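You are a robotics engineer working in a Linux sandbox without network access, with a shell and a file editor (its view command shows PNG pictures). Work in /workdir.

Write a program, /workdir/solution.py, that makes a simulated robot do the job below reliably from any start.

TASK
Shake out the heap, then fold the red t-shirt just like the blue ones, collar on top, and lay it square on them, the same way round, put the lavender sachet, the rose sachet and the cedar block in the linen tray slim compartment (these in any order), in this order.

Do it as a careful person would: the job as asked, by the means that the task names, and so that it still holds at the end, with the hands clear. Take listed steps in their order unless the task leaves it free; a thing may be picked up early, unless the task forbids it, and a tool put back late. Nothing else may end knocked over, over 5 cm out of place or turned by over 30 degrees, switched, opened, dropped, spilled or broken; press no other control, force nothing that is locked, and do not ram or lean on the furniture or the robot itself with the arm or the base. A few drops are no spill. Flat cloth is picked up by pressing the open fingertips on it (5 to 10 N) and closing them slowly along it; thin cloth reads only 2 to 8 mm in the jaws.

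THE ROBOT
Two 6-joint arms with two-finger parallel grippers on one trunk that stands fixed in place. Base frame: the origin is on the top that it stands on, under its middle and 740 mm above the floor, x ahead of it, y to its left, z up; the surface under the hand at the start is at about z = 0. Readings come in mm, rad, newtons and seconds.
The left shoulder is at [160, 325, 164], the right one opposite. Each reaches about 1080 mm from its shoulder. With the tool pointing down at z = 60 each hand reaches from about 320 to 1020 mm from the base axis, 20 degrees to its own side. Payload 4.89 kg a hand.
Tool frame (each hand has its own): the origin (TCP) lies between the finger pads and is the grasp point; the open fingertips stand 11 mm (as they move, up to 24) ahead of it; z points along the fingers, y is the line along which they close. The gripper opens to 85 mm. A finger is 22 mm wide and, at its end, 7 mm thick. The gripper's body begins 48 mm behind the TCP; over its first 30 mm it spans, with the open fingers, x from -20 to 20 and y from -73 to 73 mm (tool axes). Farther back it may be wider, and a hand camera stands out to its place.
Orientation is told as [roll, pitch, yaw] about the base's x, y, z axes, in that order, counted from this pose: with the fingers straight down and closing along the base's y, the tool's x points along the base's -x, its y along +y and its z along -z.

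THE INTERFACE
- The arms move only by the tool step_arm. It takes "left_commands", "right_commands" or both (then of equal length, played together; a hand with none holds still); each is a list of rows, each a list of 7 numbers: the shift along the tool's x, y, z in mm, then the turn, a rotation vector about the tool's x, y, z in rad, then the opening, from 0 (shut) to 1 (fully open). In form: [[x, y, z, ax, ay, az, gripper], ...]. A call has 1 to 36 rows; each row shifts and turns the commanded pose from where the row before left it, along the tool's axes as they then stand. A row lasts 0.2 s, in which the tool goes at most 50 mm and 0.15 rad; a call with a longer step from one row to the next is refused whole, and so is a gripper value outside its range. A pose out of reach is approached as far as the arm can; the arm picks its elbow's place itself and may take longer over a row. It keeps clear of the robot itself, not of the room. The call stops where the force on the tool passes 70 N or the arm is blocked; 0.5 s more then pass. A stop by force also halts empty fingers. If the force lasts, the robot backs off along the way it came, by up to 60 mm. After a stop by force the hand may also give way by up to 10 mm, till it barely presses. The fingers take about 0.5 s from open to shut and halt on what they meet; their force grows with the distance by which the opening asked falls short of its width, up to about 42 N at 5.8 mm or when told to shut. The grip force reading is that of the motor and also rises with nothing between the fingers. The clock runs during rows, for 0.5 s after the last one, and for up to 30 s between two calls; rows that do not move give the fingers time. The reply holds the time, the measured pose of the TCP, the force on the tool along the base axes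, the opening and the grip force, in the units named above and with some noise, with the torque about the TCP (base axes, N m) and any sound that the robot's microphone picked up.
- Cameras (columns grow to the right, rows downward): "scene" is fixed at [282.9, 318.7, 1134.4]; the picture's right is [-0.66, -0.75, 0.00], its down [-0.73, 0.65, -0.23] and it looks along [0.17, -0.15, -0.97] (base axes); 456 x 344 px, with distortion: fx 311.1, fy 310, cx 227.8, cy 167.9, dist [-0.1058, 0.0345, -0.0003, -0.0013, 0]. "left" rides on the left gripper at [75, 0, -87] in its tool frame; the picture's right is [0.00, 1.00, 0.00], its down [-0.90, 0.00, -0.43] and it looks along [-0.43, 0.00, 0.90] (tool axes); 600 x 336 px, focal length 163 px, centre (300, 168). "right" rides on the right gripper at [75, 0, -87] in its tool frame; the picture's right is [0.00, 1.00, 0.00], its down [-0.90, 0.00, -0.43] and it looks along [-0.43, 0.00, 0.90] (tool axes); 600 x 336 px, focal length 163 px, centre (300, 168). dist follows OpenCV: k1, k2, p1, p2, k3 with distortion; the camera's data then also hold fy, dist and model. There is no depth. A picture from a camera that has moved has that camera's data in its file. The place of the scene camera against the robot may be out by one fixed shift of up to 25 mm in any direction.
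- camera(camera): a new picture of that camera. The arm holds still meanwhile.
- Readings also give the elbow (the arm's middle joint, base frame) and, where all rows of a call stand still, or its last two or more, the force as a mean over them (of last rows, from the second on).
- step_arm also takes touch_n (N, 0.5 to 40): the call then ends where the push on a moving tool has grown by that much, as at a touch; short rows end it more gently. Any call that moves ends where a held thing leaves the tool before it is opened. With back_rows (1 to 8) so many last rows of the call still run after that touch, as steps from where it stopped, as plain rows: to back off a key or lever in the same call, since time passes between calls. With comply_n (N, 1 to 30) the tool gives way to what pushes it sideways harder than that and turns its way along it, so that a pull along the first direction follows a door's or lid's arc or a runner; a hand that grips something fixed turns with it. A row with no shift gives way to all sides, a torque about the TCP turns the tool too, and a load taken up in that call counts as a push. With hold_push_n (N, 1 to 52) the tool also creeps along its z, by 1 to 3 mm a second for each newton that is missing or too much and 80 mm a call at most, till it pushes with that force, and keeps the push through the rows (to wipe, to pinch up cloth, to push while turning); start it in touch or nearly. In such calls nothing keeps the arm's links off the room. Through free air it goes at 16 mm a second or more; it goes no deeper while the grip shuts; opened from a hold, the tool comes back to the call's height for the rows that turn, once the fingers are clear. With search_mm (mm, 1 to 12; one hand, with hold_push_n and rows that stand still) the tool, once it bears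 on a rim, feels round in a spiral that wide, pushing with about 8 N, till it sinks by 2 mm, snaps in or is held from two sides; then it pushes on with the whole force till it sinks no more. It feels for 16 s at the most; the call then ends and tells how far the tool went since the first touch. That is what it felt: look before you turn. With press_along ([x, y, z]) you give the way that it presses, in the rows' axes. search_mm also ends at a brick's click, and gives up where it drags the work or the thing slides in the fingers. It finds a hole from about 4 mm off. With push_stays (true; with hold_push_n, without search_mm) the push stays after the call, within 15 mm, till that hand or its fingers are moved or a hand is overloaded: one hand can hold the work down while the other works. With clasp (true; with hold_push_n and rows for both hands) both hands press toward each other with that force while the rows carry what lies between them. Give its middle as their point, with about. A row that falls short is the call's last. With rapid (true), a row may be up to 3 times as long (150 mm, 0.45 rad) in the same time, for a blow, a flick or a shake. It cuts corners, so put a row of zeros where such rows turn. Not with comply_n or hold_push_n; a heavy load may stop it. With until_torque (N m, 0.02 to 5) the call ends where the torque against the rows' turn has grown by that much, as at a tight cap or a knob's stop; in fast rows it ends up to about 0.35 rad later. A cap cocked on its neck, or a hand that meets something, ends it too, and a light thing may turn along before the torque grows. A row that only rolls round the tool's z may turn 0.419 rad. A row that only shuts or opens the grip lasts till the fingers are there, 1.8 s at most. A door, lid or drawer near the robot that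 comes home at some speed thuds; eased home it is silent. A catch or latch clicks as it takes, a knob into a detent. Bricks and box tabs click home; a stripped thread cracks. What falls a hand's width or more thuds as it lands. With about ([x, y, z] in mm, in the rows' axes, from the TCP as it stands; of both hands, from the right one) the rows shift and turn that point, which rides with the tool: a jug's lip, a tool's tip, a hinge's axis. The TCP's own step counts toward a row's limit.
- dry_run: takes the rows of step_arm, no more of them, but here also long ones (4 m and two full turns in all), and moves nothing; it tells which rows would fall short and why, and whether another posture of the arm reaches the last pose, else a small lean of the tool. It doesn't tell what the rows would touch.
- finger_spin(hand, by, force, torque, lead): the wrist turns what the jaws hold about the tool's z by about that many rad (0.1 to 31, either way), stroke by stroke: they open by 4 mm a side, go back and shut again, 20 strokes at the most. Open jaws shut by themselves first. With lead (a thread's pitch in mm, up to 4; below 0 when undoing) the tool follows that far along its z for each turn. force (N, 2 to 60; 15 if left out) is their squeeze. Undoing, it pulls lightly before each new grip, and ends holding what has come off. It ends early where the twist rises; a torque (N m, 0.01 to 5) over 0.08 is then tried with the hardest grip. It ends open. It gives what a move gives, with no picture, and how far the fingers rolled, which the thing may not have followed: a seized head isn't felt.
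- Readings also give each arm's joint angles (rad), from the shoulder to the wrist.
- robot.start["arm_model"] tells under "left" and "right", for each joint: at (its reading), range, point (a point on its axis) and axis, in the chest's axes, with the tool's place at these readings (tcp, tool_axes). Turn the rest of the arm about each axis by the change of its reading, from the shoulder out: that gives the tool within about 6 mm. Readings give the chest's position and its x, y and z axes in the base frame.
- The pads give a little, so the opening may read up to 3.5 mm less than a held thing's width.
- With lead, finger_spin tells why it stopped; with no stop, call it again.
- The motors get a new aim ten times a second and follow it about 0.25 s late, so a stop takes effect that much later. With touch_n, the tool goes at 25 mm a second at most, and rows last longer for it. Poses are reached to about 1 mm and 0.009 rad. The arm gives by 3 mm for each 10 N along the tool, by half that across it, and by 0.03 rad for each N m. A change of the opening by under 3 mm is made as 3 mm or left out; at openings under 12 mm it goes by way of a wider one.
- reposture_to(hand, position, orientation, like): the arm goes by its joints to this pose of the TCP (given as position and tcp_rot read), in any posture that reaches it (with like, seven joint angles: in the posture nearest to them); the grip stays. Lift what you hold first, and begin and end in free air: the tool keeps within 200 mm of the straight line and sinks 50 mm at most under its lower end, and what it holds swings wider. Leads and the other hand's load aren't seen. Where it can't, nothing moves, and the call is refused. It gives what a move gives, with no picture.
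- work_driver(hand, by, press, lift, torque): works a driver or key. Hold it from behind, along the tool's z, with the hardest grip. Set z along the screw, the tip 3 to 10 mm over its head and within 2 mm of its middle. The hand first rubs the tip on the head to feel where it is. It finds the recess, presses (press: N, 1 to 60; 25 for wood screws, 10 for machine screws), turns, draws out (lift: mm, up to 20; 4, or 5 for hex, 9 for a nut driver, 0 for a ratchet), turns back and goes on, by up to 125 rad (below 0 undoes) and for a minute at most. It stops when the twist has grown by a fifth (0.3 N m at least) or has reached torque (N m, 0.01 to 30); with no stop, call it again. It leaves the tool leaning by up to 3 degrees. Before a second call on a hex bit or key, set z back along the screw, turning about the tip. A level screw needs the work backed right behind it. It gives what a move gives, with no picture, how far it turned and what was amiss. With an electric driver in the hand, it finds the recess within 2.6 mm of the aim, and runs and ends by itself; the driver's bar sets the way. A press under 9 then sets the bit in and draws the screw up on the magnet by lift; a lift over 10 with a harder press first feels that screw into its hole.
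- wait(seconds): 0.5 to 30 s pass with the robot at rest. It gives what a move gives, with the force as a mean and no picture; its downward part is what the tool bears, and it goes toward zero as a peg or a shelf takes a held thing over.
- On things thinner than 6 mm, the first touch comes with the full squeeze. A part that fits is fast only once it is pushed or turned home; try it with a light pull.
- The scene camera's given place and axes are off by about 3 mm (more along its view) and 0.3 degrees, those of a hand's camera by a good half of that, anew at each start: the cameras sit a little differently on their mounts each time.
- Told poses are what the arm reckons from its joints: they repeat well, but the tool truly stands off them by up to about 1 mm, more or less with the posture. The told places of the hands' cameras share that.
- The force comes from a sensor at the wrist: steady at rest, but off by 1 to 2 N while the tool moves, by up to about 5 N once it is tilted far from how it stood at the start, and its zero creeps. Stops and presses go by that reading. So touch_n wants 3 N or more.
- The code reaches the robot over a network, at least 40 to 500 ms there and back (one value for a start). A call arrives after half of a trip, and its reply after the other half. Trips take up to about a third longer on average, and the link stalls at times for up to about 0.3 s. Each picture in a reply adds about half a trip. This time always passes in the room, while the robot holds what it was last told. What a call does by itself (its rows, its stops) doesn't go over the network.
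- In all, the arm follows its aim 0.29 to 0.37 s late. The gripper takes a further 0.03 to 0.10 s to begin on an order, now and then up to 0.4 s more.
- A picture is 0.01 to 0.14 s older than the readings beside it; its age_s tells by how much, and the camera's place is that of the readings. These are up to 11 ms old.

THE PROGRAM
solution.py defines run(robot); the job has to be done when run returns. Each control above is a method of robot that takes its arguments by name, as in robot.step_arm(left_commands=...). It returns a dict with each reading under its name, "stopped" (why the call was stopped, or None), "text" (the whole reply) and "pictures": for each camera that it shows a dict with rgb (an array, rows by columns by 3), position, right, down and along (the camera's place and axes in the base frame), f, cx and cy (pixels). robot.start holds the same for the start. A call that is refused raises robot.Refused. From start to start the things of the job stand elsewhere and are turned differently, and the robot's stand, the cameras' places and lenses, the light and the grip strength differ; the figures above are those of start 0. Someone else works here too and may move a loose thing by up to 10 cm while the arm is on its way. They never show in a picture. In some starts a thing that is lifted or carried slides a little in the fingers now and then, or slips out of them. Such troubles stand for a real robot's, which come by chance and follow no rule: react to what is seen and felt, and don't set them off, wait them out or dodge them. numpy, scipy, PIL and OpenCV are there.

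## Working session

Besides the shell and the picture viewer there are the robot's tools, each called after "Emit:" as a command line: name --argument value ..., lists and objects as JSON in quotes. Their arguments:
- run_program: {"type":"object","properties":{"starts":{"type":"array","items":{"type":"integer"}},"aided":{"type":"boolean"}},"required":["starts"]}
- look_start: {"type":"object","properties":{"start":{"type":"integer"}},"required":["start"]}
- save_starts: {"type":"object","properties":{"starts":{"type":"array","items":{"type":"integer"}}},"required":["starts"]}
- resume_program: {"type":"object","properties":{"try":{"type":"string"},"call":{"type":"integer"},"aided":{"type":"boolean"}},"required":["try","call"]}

Start 0 reads:
time: 0.0
left_position: [442.8, 630.9, 286.2]
left_tcp_rot: [0.0, 0.0, 0.002]
left_force: [0.0, 0.0, 0.0]
left_ft_torque: [0.0, 0.0, 0.0]
left_grip_width: 85.2
left_grasp_force: 0.1
left_joint angles: [-0.815, -0.169, 0.0, 1.881, 1.71, 1.571, -0.813]
left_elbow: [15.9, 363.1, 583.0]
right_position: [388.7, -11.6, 369.0]
right_tcp_rot: [0.0, 0.0, -0.002]
right_force: [0.0, 0.0, 0.0]
right_ft_torque: [0.0, 0.0, 0.0]
right_grip_width: 85.2
right_grasp_force: 0.1
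right_joint angles: [0.635, 0.037, 0.0, 1.477, 1.513, 1.571, 0.635]
right_elbow: [67.9, -404.9, 589.0]
chest position: [-0.1, -0.1, 163.9]
chest axes: [[1.0, 0.0, 0.0], [0.0, 1.0, 0.0], [0.0, 0.0, 1.0]]
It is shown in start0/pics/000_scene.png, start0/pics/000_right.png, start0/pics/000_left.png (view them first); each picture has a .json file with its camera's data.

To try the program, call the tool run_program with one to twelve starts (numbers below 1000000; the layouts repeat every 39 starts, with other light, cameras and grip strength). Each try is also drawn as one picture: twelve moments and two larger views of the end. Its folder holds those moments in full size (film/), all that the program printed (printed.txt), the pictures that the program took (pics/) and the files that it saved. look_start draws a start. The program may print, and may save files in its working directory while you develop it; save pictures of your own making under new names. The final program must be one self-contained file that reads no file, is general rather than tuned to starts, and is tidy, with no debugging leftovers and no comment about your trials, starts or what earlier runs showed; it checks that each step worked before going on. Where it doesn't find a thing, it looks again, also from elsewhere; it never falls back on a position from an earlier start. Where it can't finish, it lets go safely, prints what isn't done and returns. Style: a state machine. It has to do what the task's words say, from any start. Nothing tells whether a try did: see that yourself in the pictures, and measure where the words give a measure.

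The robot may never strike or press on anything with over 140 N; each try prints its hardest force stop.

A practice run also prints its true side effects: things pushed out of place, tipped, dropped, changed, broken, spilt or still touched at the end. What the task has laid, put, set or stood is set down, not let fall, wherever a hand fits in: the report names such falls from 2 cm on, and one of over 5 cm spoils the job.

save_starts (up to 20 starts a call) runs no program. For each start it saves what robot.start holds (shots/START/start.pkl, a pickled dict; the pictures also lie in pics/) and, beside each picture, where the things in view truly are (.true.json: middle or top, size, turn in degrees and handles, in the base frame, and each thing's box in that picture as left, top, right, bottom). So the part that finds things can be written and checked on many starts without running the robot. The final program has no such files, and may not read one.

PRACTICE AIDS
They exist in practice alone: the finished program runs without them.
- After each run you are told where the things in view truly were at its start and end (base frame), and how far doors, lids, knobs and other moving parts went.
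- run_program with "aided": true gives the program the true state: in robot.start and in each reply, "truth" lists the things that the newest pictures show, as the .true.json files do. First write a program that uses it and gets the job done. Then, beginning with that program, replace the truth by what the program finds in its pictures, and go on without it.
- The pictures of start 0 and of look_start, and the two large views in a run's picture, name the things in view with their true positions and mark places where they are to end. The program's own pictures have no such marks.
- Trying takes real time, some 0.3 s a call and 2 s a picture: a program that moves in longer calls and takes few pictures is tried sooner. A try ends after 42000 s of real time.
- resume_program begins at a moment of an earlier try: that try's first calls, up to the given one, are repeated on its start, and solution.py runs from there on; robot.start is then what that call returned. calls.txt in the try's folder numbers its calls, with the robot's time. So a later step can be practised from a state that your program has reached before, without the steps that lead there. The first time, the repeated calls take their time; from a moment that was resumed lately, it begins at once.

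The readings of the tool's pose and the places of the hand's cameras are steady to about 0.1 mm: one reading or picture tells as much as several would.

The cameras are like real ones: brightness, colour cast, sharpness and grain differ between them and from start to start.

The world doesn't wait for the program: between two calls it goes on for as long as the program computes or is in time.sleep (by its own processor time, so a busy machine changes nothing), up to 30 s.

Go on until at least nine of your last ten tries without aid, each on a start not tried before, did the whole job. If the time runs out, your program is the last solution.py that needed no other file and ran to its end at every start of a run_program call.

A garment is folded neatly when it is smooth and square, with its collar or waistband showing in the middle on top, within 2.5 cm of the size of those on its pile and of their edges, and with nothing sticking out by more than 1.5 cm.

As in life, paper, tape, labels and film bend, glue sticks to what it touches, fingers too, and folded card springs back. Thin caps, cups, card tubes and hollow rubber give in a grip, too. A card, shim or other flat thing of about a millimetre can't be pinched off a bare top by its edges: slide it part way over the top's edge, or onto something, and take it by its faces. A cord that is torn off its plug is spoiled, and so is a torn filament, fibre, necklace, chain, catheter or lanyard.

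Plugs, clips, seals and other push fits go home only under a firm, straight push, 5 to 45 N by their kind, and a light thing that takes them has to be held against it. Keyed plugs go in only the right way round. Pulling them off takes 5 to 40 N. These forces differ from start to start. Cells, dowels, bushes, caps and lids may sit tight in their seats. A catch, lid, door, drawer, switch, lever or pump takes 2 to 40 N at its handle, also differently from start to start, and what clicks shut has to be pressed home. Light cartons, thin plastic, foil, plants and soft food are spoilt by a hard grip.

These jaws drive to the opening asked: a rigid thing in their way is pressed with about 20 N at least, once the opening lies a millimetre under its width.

```bash
cd /workdir; ls -laR . | head -50; cat start0/pics/*.json; nproc; free -g; python3 -V; pip list 2>/dev/null
```

```text
.:
total 16
drwxr-xr-x  4 agent agent 4096 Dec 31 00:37 .
drwxr-xr-x 22 root  root  4096 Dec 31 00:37 ..
drwxr-xr-x  2 agent agent 4096 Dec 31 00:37 pics
drwxr-xr-x  3 agent agent 4096 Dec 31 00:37 start0

./pics:
total 8
drwxr-xr-x 2 agent agent 4096 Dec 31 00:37 .
drwxr-xr-x 4 agent agent 4096 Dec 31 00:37 ..

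./start0:
total 12
drwxr-xr-x 3 agent agent 4096 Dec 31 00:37 .
drwxr-xr-x 4 agent agent 4096 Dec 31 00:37 ..
drwxr-xr-x 2 agent agent 4096 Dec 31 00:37 pics

./start0/pics:
total 784
drwxr-xr-x 2 agent agent   4096 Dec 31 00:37 .
drwxr-xr-x 3 agent agent   4096 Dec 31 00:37 ..
-rw-r--r-- 1 agent agent    190 Jan  1  1970 000_left.json
-rw-r--r-- 1 agent agent 279106 Jan  1  1970 000_left.png
-rw-r--r-- 1 agent agent    191 Jan  1  1970 000_right.json
-rw-r--r-- 1 agent agent 243027 Jan  1  1970 000_right.png
-rw-r--r-- 1 agent agent    276 Jan  1  1970 000_scene.json
-rw-r--r-- 1 agent agent 251350 Jan  1  1970 000_scene.png
{"position": [367.6, 630.9, 372.4], "right": [-0.0009, 1.0, 0.0003], "down": [0.903, 0.0007, 0.4298], "along": [0.4298, 0.0007, -0.903], "f": 163.0, "cx": 300.0, "cy": 168.0, "age_s": 0.029}{"position": [313.2, -12.0, 456.4], "right": [0.0016, 1.0, 0.0002], "down": [0.903, -0.0015, 0.4298], "along": [0.4298, -0.0005, -0.903], "f": 163.0, "cx": 300.0, "cy": 168.0, "age_s": 0.042}{"position": [282.9, 318.7, 1134.4], "right": [-0.6631, -0.7485, 0.0], "down": [-0.7292, 0.6459, -0.226], "along": [0.1692, -0.1499, -0.9741], "f": 311.1, "cx": 227.8, "cy": 167.9, "fy": 310.0, "dist": [-0.1058, 0.0345, -0.0003, -0.0013, 0], "model": "radial", "age_s": 0.044}2
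               total        used        free      shared  buff/cache   available
Mem:               3           0           3           0           0           3
Swap:              0           0           0
Python 3.13.15
```

View /workdir/start0/pics/000_scene.png

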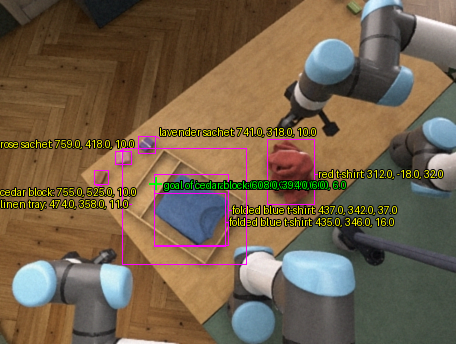

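View /workdir/start0/pics/000_left.png

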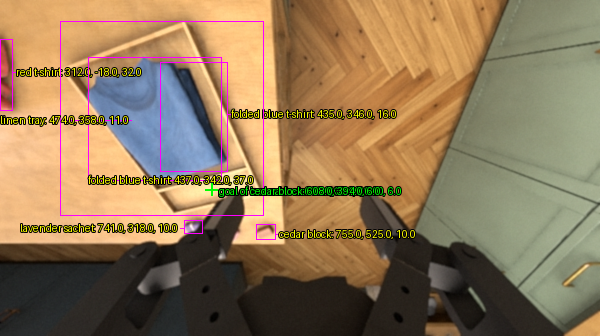

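View /workdir/start0/pics/000_right.png

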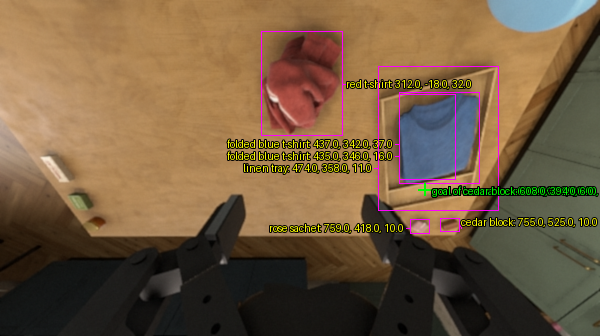

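Emit:
save_starts --starts '[0,1,2,3,4,5,6,7,8,9,10,11,12,13,14,15,16,17,18,19]'

```text
shots/0: start.pkl, pics/000_scene.true.json, pics/000_right.true.json, pics/000_left.true.json
shots/1: start.pkl, pics/000_scene.true.json, pics/000_right.true.json, pics/000_left.true.json
shots/2: start.pkl, pics/000_scene.true.json, pics/000_right.true.json, pics/000_left.true.json
shots/3: start.pkl, pics/000_scene.true.json, pics/000_right.true.json, pics/000_left.true.json
shots/4: start.pkl, pics/000_scene.true.json, pics/000_right.true.json, pics/000_left.true.json
shots/5: start.pkl, pics/000_scene.true.json, pics/000_right.true.json, pics/000_left.true.json
shots/6: start.pkl, pics/000_scene.true.json, pics/000_right.true.json, pics/000_left.true.json
shots/7: start.pkl, pics/000_scene.true.json, pics/000_right.true.json, pics/000_left.true.json
shots/8: start.pkl, pics/000_scene.true.json, pics/000_right.true.json, pics/000_left.true.json
shots/9: start.pkl, pics/000_scene.true.json, pics/000_right.true.json, pics/000_left.true.json
shots/10: start.pkl, pics/000_scene.true.json, pics/000_right.true.json, pics/000_left.true.json
shots/11: start.pkl, pics/000_scene.true.json, pics/000_right.true.json, pics/000_left.true.json
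shots/12: start.pkl, pics/000_scene.true.json, pics/000_right.true.json, pics/000_left.true.json
shots/13: start.pkl, pics/000_scene.true.json, pics/000_right.true.json, pics/000_left.true.json
shots/14: start.pkl, pics/000_scene.true.json, pics/000_right.true.json, pics/000_left.true.json
shots/15: start.pkl, pics/000_scene.true.json, pics/000_right.true.json, pics/000_left.true.json
shots/16: start.pkl, pics/000_scene.true.json, pics/000_right.true.json, pics/000_left.true.json
shots/17: start.pkl, pics/000_scene.true.json, pics/000_right.true.json, pics/000_left.true.json
shots/18: start.pkl, pics/000_scene.true.json, pics/000_right.true.json, pics/000_left.true.json
shots/19: start.pkl, pics/000_scene.true.json, pics/000_right.true.json, pics/000_left.true.json
```

Emit:
look_start --start 1

```text
time: 0.0
left_position: [472.7, 483.8, 334.8]
left_tcp_rot: [0.0, 0.0, 0.0]
left_force: [0.0, 0.0, 0.0]
left_ft_torque: [0.0, 0.0, 0.0]
left_grip_width: 85.2
left_grasp_force: 0.1
left_joint angles: [-0.48, -0.229, 0.0, 1.803, 1.574, 1.571, -0.482]
left_elbow: [-22.0, 369.0, 578.0]
right_position: [557.6, -65.9, 350.3]
right_tcp_rot: [0.0, 0.002, 0.0]
right_force: [0.0, 0.0, 0.0]
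right_ft_torque: [0.0, 0.0, 0.0]
right_grip_width: 85.2
right_grasp_force: 0.0
right_joint angles: [0.398, 0.248, 0.0, 1.279, 1.527, 1.571, 0.398]
right_elbow: [154.0, -373.1, 576.1]
chest position: [-0.0, -0.1, 163.9]
chest axes: [[1.0, 0.0, 0.0], [0.0, 1.0, 0.0], [0.0, 0.0, 1.0]]
pictures: runs/002_start1/pics/000_scene.png, runs/002_start1/pics/000_right.png, runs/002_start1/pics/000_left.png
```

Emit:
save_starts --starts '[20,21,22,23,24,25,26,27,28,29,30,31,32,33,34,35,36,37,38,39]'

```text
shots/20: start.pkl, pics/000_scene.true.json, pics/000_right.true.json, pics/000_left.true.json
shots/21: start.pkl, pics/000_scene.true.json, pics/000_right.true.json, pics/000_left.true.json
shots/22: start.pkl, pics/000_scene.true.json, pics/000_right.true.json, pics/000_left.true.json
shots/23: start.pkl, pics/000_scene.true.json, pics/000_right.true.json, pics/000_left.true.json
shots/24: start.pkl, pics/000_scene.true.json, pics/000_right.true.json, pics/000_left.true.json
shots/25: start.pkl, pics/000_scene.true.json, pics/000_right.true.json, pics/000_left.true.json
shots/26: start.pkl, pics/000_scene.true.json, pics/000_right.true.json, pics/000_left.true.json
shots/27: start.pkl, pics/000_scene.true.json, pics/000_right.true.json, pics/000_left.true.json
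shots/28: start.pkl, pics/000_scene.true.json, pics/000_right.true.json, pics/000_left.true.json
shots/29: start.pkl, pics/000_scene.true.json, pics/000_right.true.json, pics/000_left.true.json
shots/30: start.pkl, pics/000_scene.true.json, pics/000_right.true.json, pics/000_left.true.json
shots/31: start.pkl, pics/000_scene.true.json, pics/000_right.true.json, pics/000_left.true.json
shots/32: start.pkl, pics/000_scene.true.json, pics/000_right.true.json, pics/000_left.true.json
shots/33: start.pkl, pics/000_scene.true.json, pics/000_right.true.json, pics/000_left.true.json
shots/34: start.pkl, pics/000_scene.true.json, pics/000_right.true.json, pics/000_left.true.json
shots/35: start.pkl, pics/000_scene.true.json, pics/000_right.true.json, pics/000_left.true.json
shots/36: start.pkl, pics/000_scene.true.json, pics/000_right.true.json, pics/000_left.true.json
shots/37: start.pkl, pics/000_scene.true.json, pics/000_right.true.json, pics/000_left.true.json
shots/38: start.pkl, pics/000_scene.true.json, pics/000_right.true.json, pics/000_left.true.json
shots/39: start.pkl, pics/000_scene.true.json, pics/000_right.true.json, pics/000_left.true.json
```

```bash
cd /workdir; ls -R shots/0; cat shots/0/pics/000_scene.true.json; echo; cat shots/0/pics/000_right.true.json; echo; python3 -c "
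import pickle
d=pickle.load(open('shots/0/start.pkl','rb'))
for k,v in d.items():
    if k=='pictures':
        for c,p in v.items():
            print(c,{kk:(vv.shape if kk=='rgb' else vv) for kk,vv in p.items()})
    else: print(k,repr(v))
"; python3 -c "import numpy,scipy,cv2,PIL;print(numpy.__version__,scipy.__version__,cv2.__version__,PIL.__version__)"; python3 -c "import torch"; python3 -c "import sklearn"; python3 -c "import matplotlib"; python3 -c "import numba"; which gcc g++ cc; df -h /workdir
```

```text
shots/0:
pics
start.pkl

shots/0/pics:
000_left.json
000_left.png
000_left.true.json
000_right.json
000_right.png
000_right.true.json
000_scene.json
000_scene.png
000_scene.true.json
{"time_s": 0.0, "things": [{"name": "red t-shirt", "centre": [312.0, -18.0, 32.0], "corners": [[204.0, -4.0, 2.0], [408.0, -93.0, 3.0], [423.0, -37.0, 4.0], [232.0, 82.0, 8.0]], "top_z": 111.0, "own_corners": [[386.0, 9.0, 1.0], [319.0, -19.0, 1.0], [236.0, 63.0, 1.0], [387.0, -76.0, 1.0]], "lies_open": 0.21, "neck": [225.0, -20.0, 5.0], "box": [267, 139, 314, 204]}, {"name": "lavender sachet", "centre": [741.0, 318.0, 10.0], "size": [54.0, 44.0, 19.0], "yaw": 99.0, "tilt": 0, "foot_top_z": [0.0, 19.0], "box": [138, 136, 155, 153]}, {"name": "linen tray slim compartment", "top": [608.0, 394.0, 6.0], "size": [240.0, 66.0], "yaw": 105.0}, {"name": "rose sachet", "centre": [759.0, 418.0, 10.0], "size": [54.0, 44.0, 19.0], "yaw": 63.0, "tilt": 0, "foot_top_z": [0.0, 19.0], "box": [115, 151, 131, 164]}, {"name": "cedar block", "centre": [755.0, 525.0, 10.0], "size": [48.0, 30.0, 20.0], "yaw": 117.0, "tilt": 0, "foot_top_z": [0.0, 20.0], "box": [94, 170, 108, 184]}, {"name": "folded blue t-shirt", "centre": [437.0, 342.0, 37.0], "size": [189.0, 229.0, 21.0], "yaw": 106.0, "tilt": 0, "foot_top_z":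 [27.0, 48.0], "box": [154, 174, 228, 245]}, {"name": "folded blue t-shirt", "centre": [435.0, 346.0, 16.0], "size": [189.0, 229.0, 21.0], "yaw": 104.0, "tilt": 0, "foot_top_z": [4.0, 28.0], "box": [154, 193, 225, 246]}, {"name": "linen tray", "centre": [474.0, 358.0, 11.0], "size": [260.0, 360.0, 22.0], "yaw": 105.0, "tilt": 0, "foot_top_z": [0.0, 22.0], "box": [122, 148, 246, 264]}]}
{"time_s": 0.0, "things": [{"name": "red t-shirt", "centre": [312.0, -18.0, 32.0], "corners": [[204.0, -4.0, 2.0], [408.0, -93.0, 3.0], [423.0, -37.0, 4.0], [232.0, 82.0, 8.0]], "top_z": 111.0, "own_corners": [[386.0, 9.0, 1.0], [319.0, -19.0, 1.0], [236.0, 63.0, 1.0], [387.0, -76.0, 1.0]], "lies_open": 0.21, "neck": [225.0, -20.0, 5.0], "box": [261, 31, 342, 135]}, {"name": "lavender sachet", "centre": [741.0, 318.0, 10.0], "size": [54.0, 44.0, 19.0], "yaw": 99.0, "tilt": 0, "foot_top_z": [0.0, 19.0]}, {"name": "linen tray slim compartment", "top": [608.0, 394.0, 6.0], "size": [240.0, 66.0], "yaw": 105.0}, {"name": "rose sachet", "centre": [759.0, 418.0, 10.0], "size": [54.0, 44.0, 19.0], "yaw": 63.0, "tilt": 0, "foot_top_z": [0.0, 19.0], "box": [410, 219, 429, 233]}, {"name": "cedar block", "centre": [755.0, 525.0, 10.0], "size": [48.0, 30.0, 20.0], "yaw": 117.0, "tilt": 0, "foot_top_z": [0.0, 20.0], "box": [440, 218, 459, 231]}, {"name": "folded blue t-shirt", "centre": [437.0, 342.0, 37.0], "size": [189.0, 229.0, 21.0], "yaw": 106.0, "tilt": 0, "foot_top_z": [27.0, 48.0], "box": [399, 92, 479, 183]}, {"name": "folded blue t-shirt", "centre": [435.0, 346.0, 16.0], "size": [189.0, 229.0, 21.0], "yaw": 104.0, "tilt": 0, "foot_top_z": [4.0, 28.0], "box": [399, 94, 455, 179]}, {"name": "linen tray", "centre": [474.0, 358.0, 11.0], "size": [260.0, 360.0, 22.0], "yaw": 105.0, "tilt": 0, "foot_top_z":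 [0.0, 22.0], "box": [378, 66, 498, 210]}]}
stopped None
text 'time: 0.0\nleft_position: [442.8, 630.9, 286.2]\nleft_tcp_rot: [0.0, 0.0, 0.002]\nleft_force: [0.0, 0.0, 0.0]\nleft_ft_torque: [0.0, 0.0, 0.0]\nleft_grip_width: 85.2\nleft_grasp_force: 0.1\nleft_joint angles: [-0.815, -0.169, 0.0, 1.881, 1.71, 1.571, -0.813]\nleft_elbow: [15.9, 363.1, 583.0]\nright_position: [388.7, -11.6, 369.0]\nright_tcp_rot: [0.0, 0.0, -0.002]\nright_force: [0.0, 0.0, 0.0]\nright_ft_torque: [0.0, 0.0, 0.0]\nright_grip_width: 85.2\nright_grasp_force: 0.1\nright_joint angles: [0.635, 0.037, 0.0, 1.477, 1.513, 1.571, 0.635]\nright_elbow: [67.9, -404.9, 589.0]\nchest position: [-0.1, -0.1, 163.9]\nchest axes: [[1.0, 0.0, 0.0], [0.0, 1.0, 0.0], [0.0, 0.0, 1.0]]'
time 0.0
left_position [442.8, 630.9, 286.2]
left_tcp_rot [0.0, 0.0, 0.002]
left_force [0.0, 0.0, 0.0]
left_ft_torque [0.0, 0.0, 0.0]
left_grip_width 85.2
left_grasp_force 0.1
left_joint angles [-0.815, -0.169, 0.0, 1.881, 1.71, 1.571, -0.813]
left_elbow [15.9, 363.1, 583.0]
right_position [388.7, -11.6, 369.0]
right_tcp_rot [0.0, 0.0, -0.002]
right_force [0.0, 0.0, 0.0]
right_ft_torque [0.0, 0.0, 0.0]
right_grip_width 85.2
right_grasp_force 0.1
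right_joint angles [0.635, 0.037, 0.0, 1.477, 1.513, 1.571, 0.635]
right_elbow [67.9, -404.9, 589.0]
chest position [-0.1, -0.1, 163.9]
chest axes [[1.0, 0.0, 0.0], [0.0, 1.0, 0.0], [0.0, 0.0, 1.0]]
scene {'position': array([ 282.9,  318.7, 1134.4]), 'right': array([-0.6631, -0.7485,  0.    ]), 'down': array([-0.7292,  0.6459, -0.226 ]), 'along': array([ 0.1692, -0.1499, -0.9741]), 'f': 311.1, 'cx': 227.8, 'cy': 167.9, 'fy': 310.0, 'dist': array([-0.1058,  0.0345, -0.0003, -0.0013,  0.    ]), 'model': 'radial', 'age_s': 0.044, 'rgb': (344, 456, 3)}
right {'position': array([313.2, -12. , 456.4]), 'right': array([1.6e-03, 1.0e+00, 2.0e-04]), 'down': array([ 0.903 , -0.0015,  0.4298]), 'along': array([ 4.298e-01, -5.000e-04, -9.030e-01]), 'f': 163.0, 'cx': 300.0, 'cy': 168.0, 'age_s': 0.042, 'rgb': (336, 600, 3)}
left {'position': array([367.6, 630.9, 372.4]), 'right': array([-9.e-04,  1.e+00,  3.e-04]), 'down': array([9.030e-01, 7.000e-04, 4.298e-01]), 'along': array([ 4.298e-01,  7.000e-04, -9.030e-01]), 'f': 163.0, 'cx': 300.0, 'cy': 168.0, 'age_s': 0.029, 'rgb': (336, 600, 3)}
arm_model {'left': {'at': [-0.81472, -0.16982, 0.0, 1.88077, 1.71042, 1.5708, -0.81315], 'range': [[-2.96706, 2.96706], [-1.65806, 1.95477], [0.0, 0.0], [0.03491, 2.86234], [-1.15192, 4.76475], [-2.96706, 2.96706], [-3.05433, 3.05433]], 'point': [[60.0, 420.0, 0.0], [160.4, 325.3, 0.0], [160.4, 325.3, 0.0], [15.8, 362.9, 418.9], [282.1, 645.3, 364.2], [374.5, 558.2, 364.2], [443.1, 630.9, 264.1]], 'axis': [[0.0, 0.0, -1.0], [-0.7275, 0.6861, 0.0], [0.0, 0.0, 0.0], [-0.7275, 0.6861, 0.0], [0.7275, -0.6861, 0.0], [0.6861, 0.7275, -0.0005], [0.0004, 0.0003, 1.0]], 'slides': [False, False, False, False, False, False, False], 'tcp': [443.0, 630.8, 122.1], 'tool_axes': [[-1.0, -0.0016, 0.0004], [-0.0016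, 1.0, -0.0003], [-0.0004, -0.0003, -1.0]]}, 'right': {'at': [0.63478, 0.03665, 0.0, 1.4769, 1.51337, 1.57062, 0.63582], 'range': [[-2.96706, 2.96706], [-1.65806, 1.95477], [0.0, 0.0], [0.03491, 2.86234], [-1.15192, 4.76475], [-2.96706, 2.96706], [-3.05433, 3.05433]], 'point': [[60.0, -420.0, 0.0], [-21.8, -308.9, 0.0], [-21.8, -308.9, 0.0], [68.4, -405.1, 424.7], [383.5, -173.0, 447.1], [308.2, -70.8, 447.1], [388.7, -11.5, 347.1]], 'axis': [[0.0, 0.0, 1.0], [-0.593, 0.8052, 0.0], [0.0, 0.0, 0.0], [-0.593, 0.8052, 0.0], [0.593, -0.8052, 0.0], [-0.8052, -0.593, 0.0002], [-0.0003, 0.0, -1.0]], 'slides': [False, False, False, False, False, False, False], 'tcp': [388.7, -11.5, 205.1], 'tool_axes': [[-1.0, 0.0011, 0.0003], [0.0011, 1.0, 0.0], [-0.0003, 0.0, -1.0]]}}
2.3.5 1.16.1 4.12.0 12.3.0
Filesystem      Size  Used Avail Use% Mounted on
/dev/vda        252G  1.5G   80G   2% /Traceback (most recent call last):
  File "<string>", line 1, in <module>
    import torch
ModuleNotFoundError: No module named 'torch'
Traceback (most recent call last):
  File "<string>", line 1, in <module>
    import sklearn
ModuleNotFoundError: No module named 'sklearn'
Traceback (most recent call last):
  File "<string>", line 1, in <module>
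    import matplotlib
ModuleNotFoundError: No module named 'matplotlib'
Traceback (most recent call last):
  File "<string>", line 1, in <module>
    import numba
ModuleNotFoundError: No module named 'numba'
which: no gcc in (/usr/local/sbin:/usr/local/bin:/usr/sbin:/usr/bin:/sbin:/bin)
which: no g++ in (/usr/local/sbin:/usr/local/bin:/usr/sbin:/usr/bin:/sbin:/bin)
which: no cc in (/usr/local/sbin:/usr/local/bin:/usr/sbin:/usr/bin:/sbin:/bin)
```

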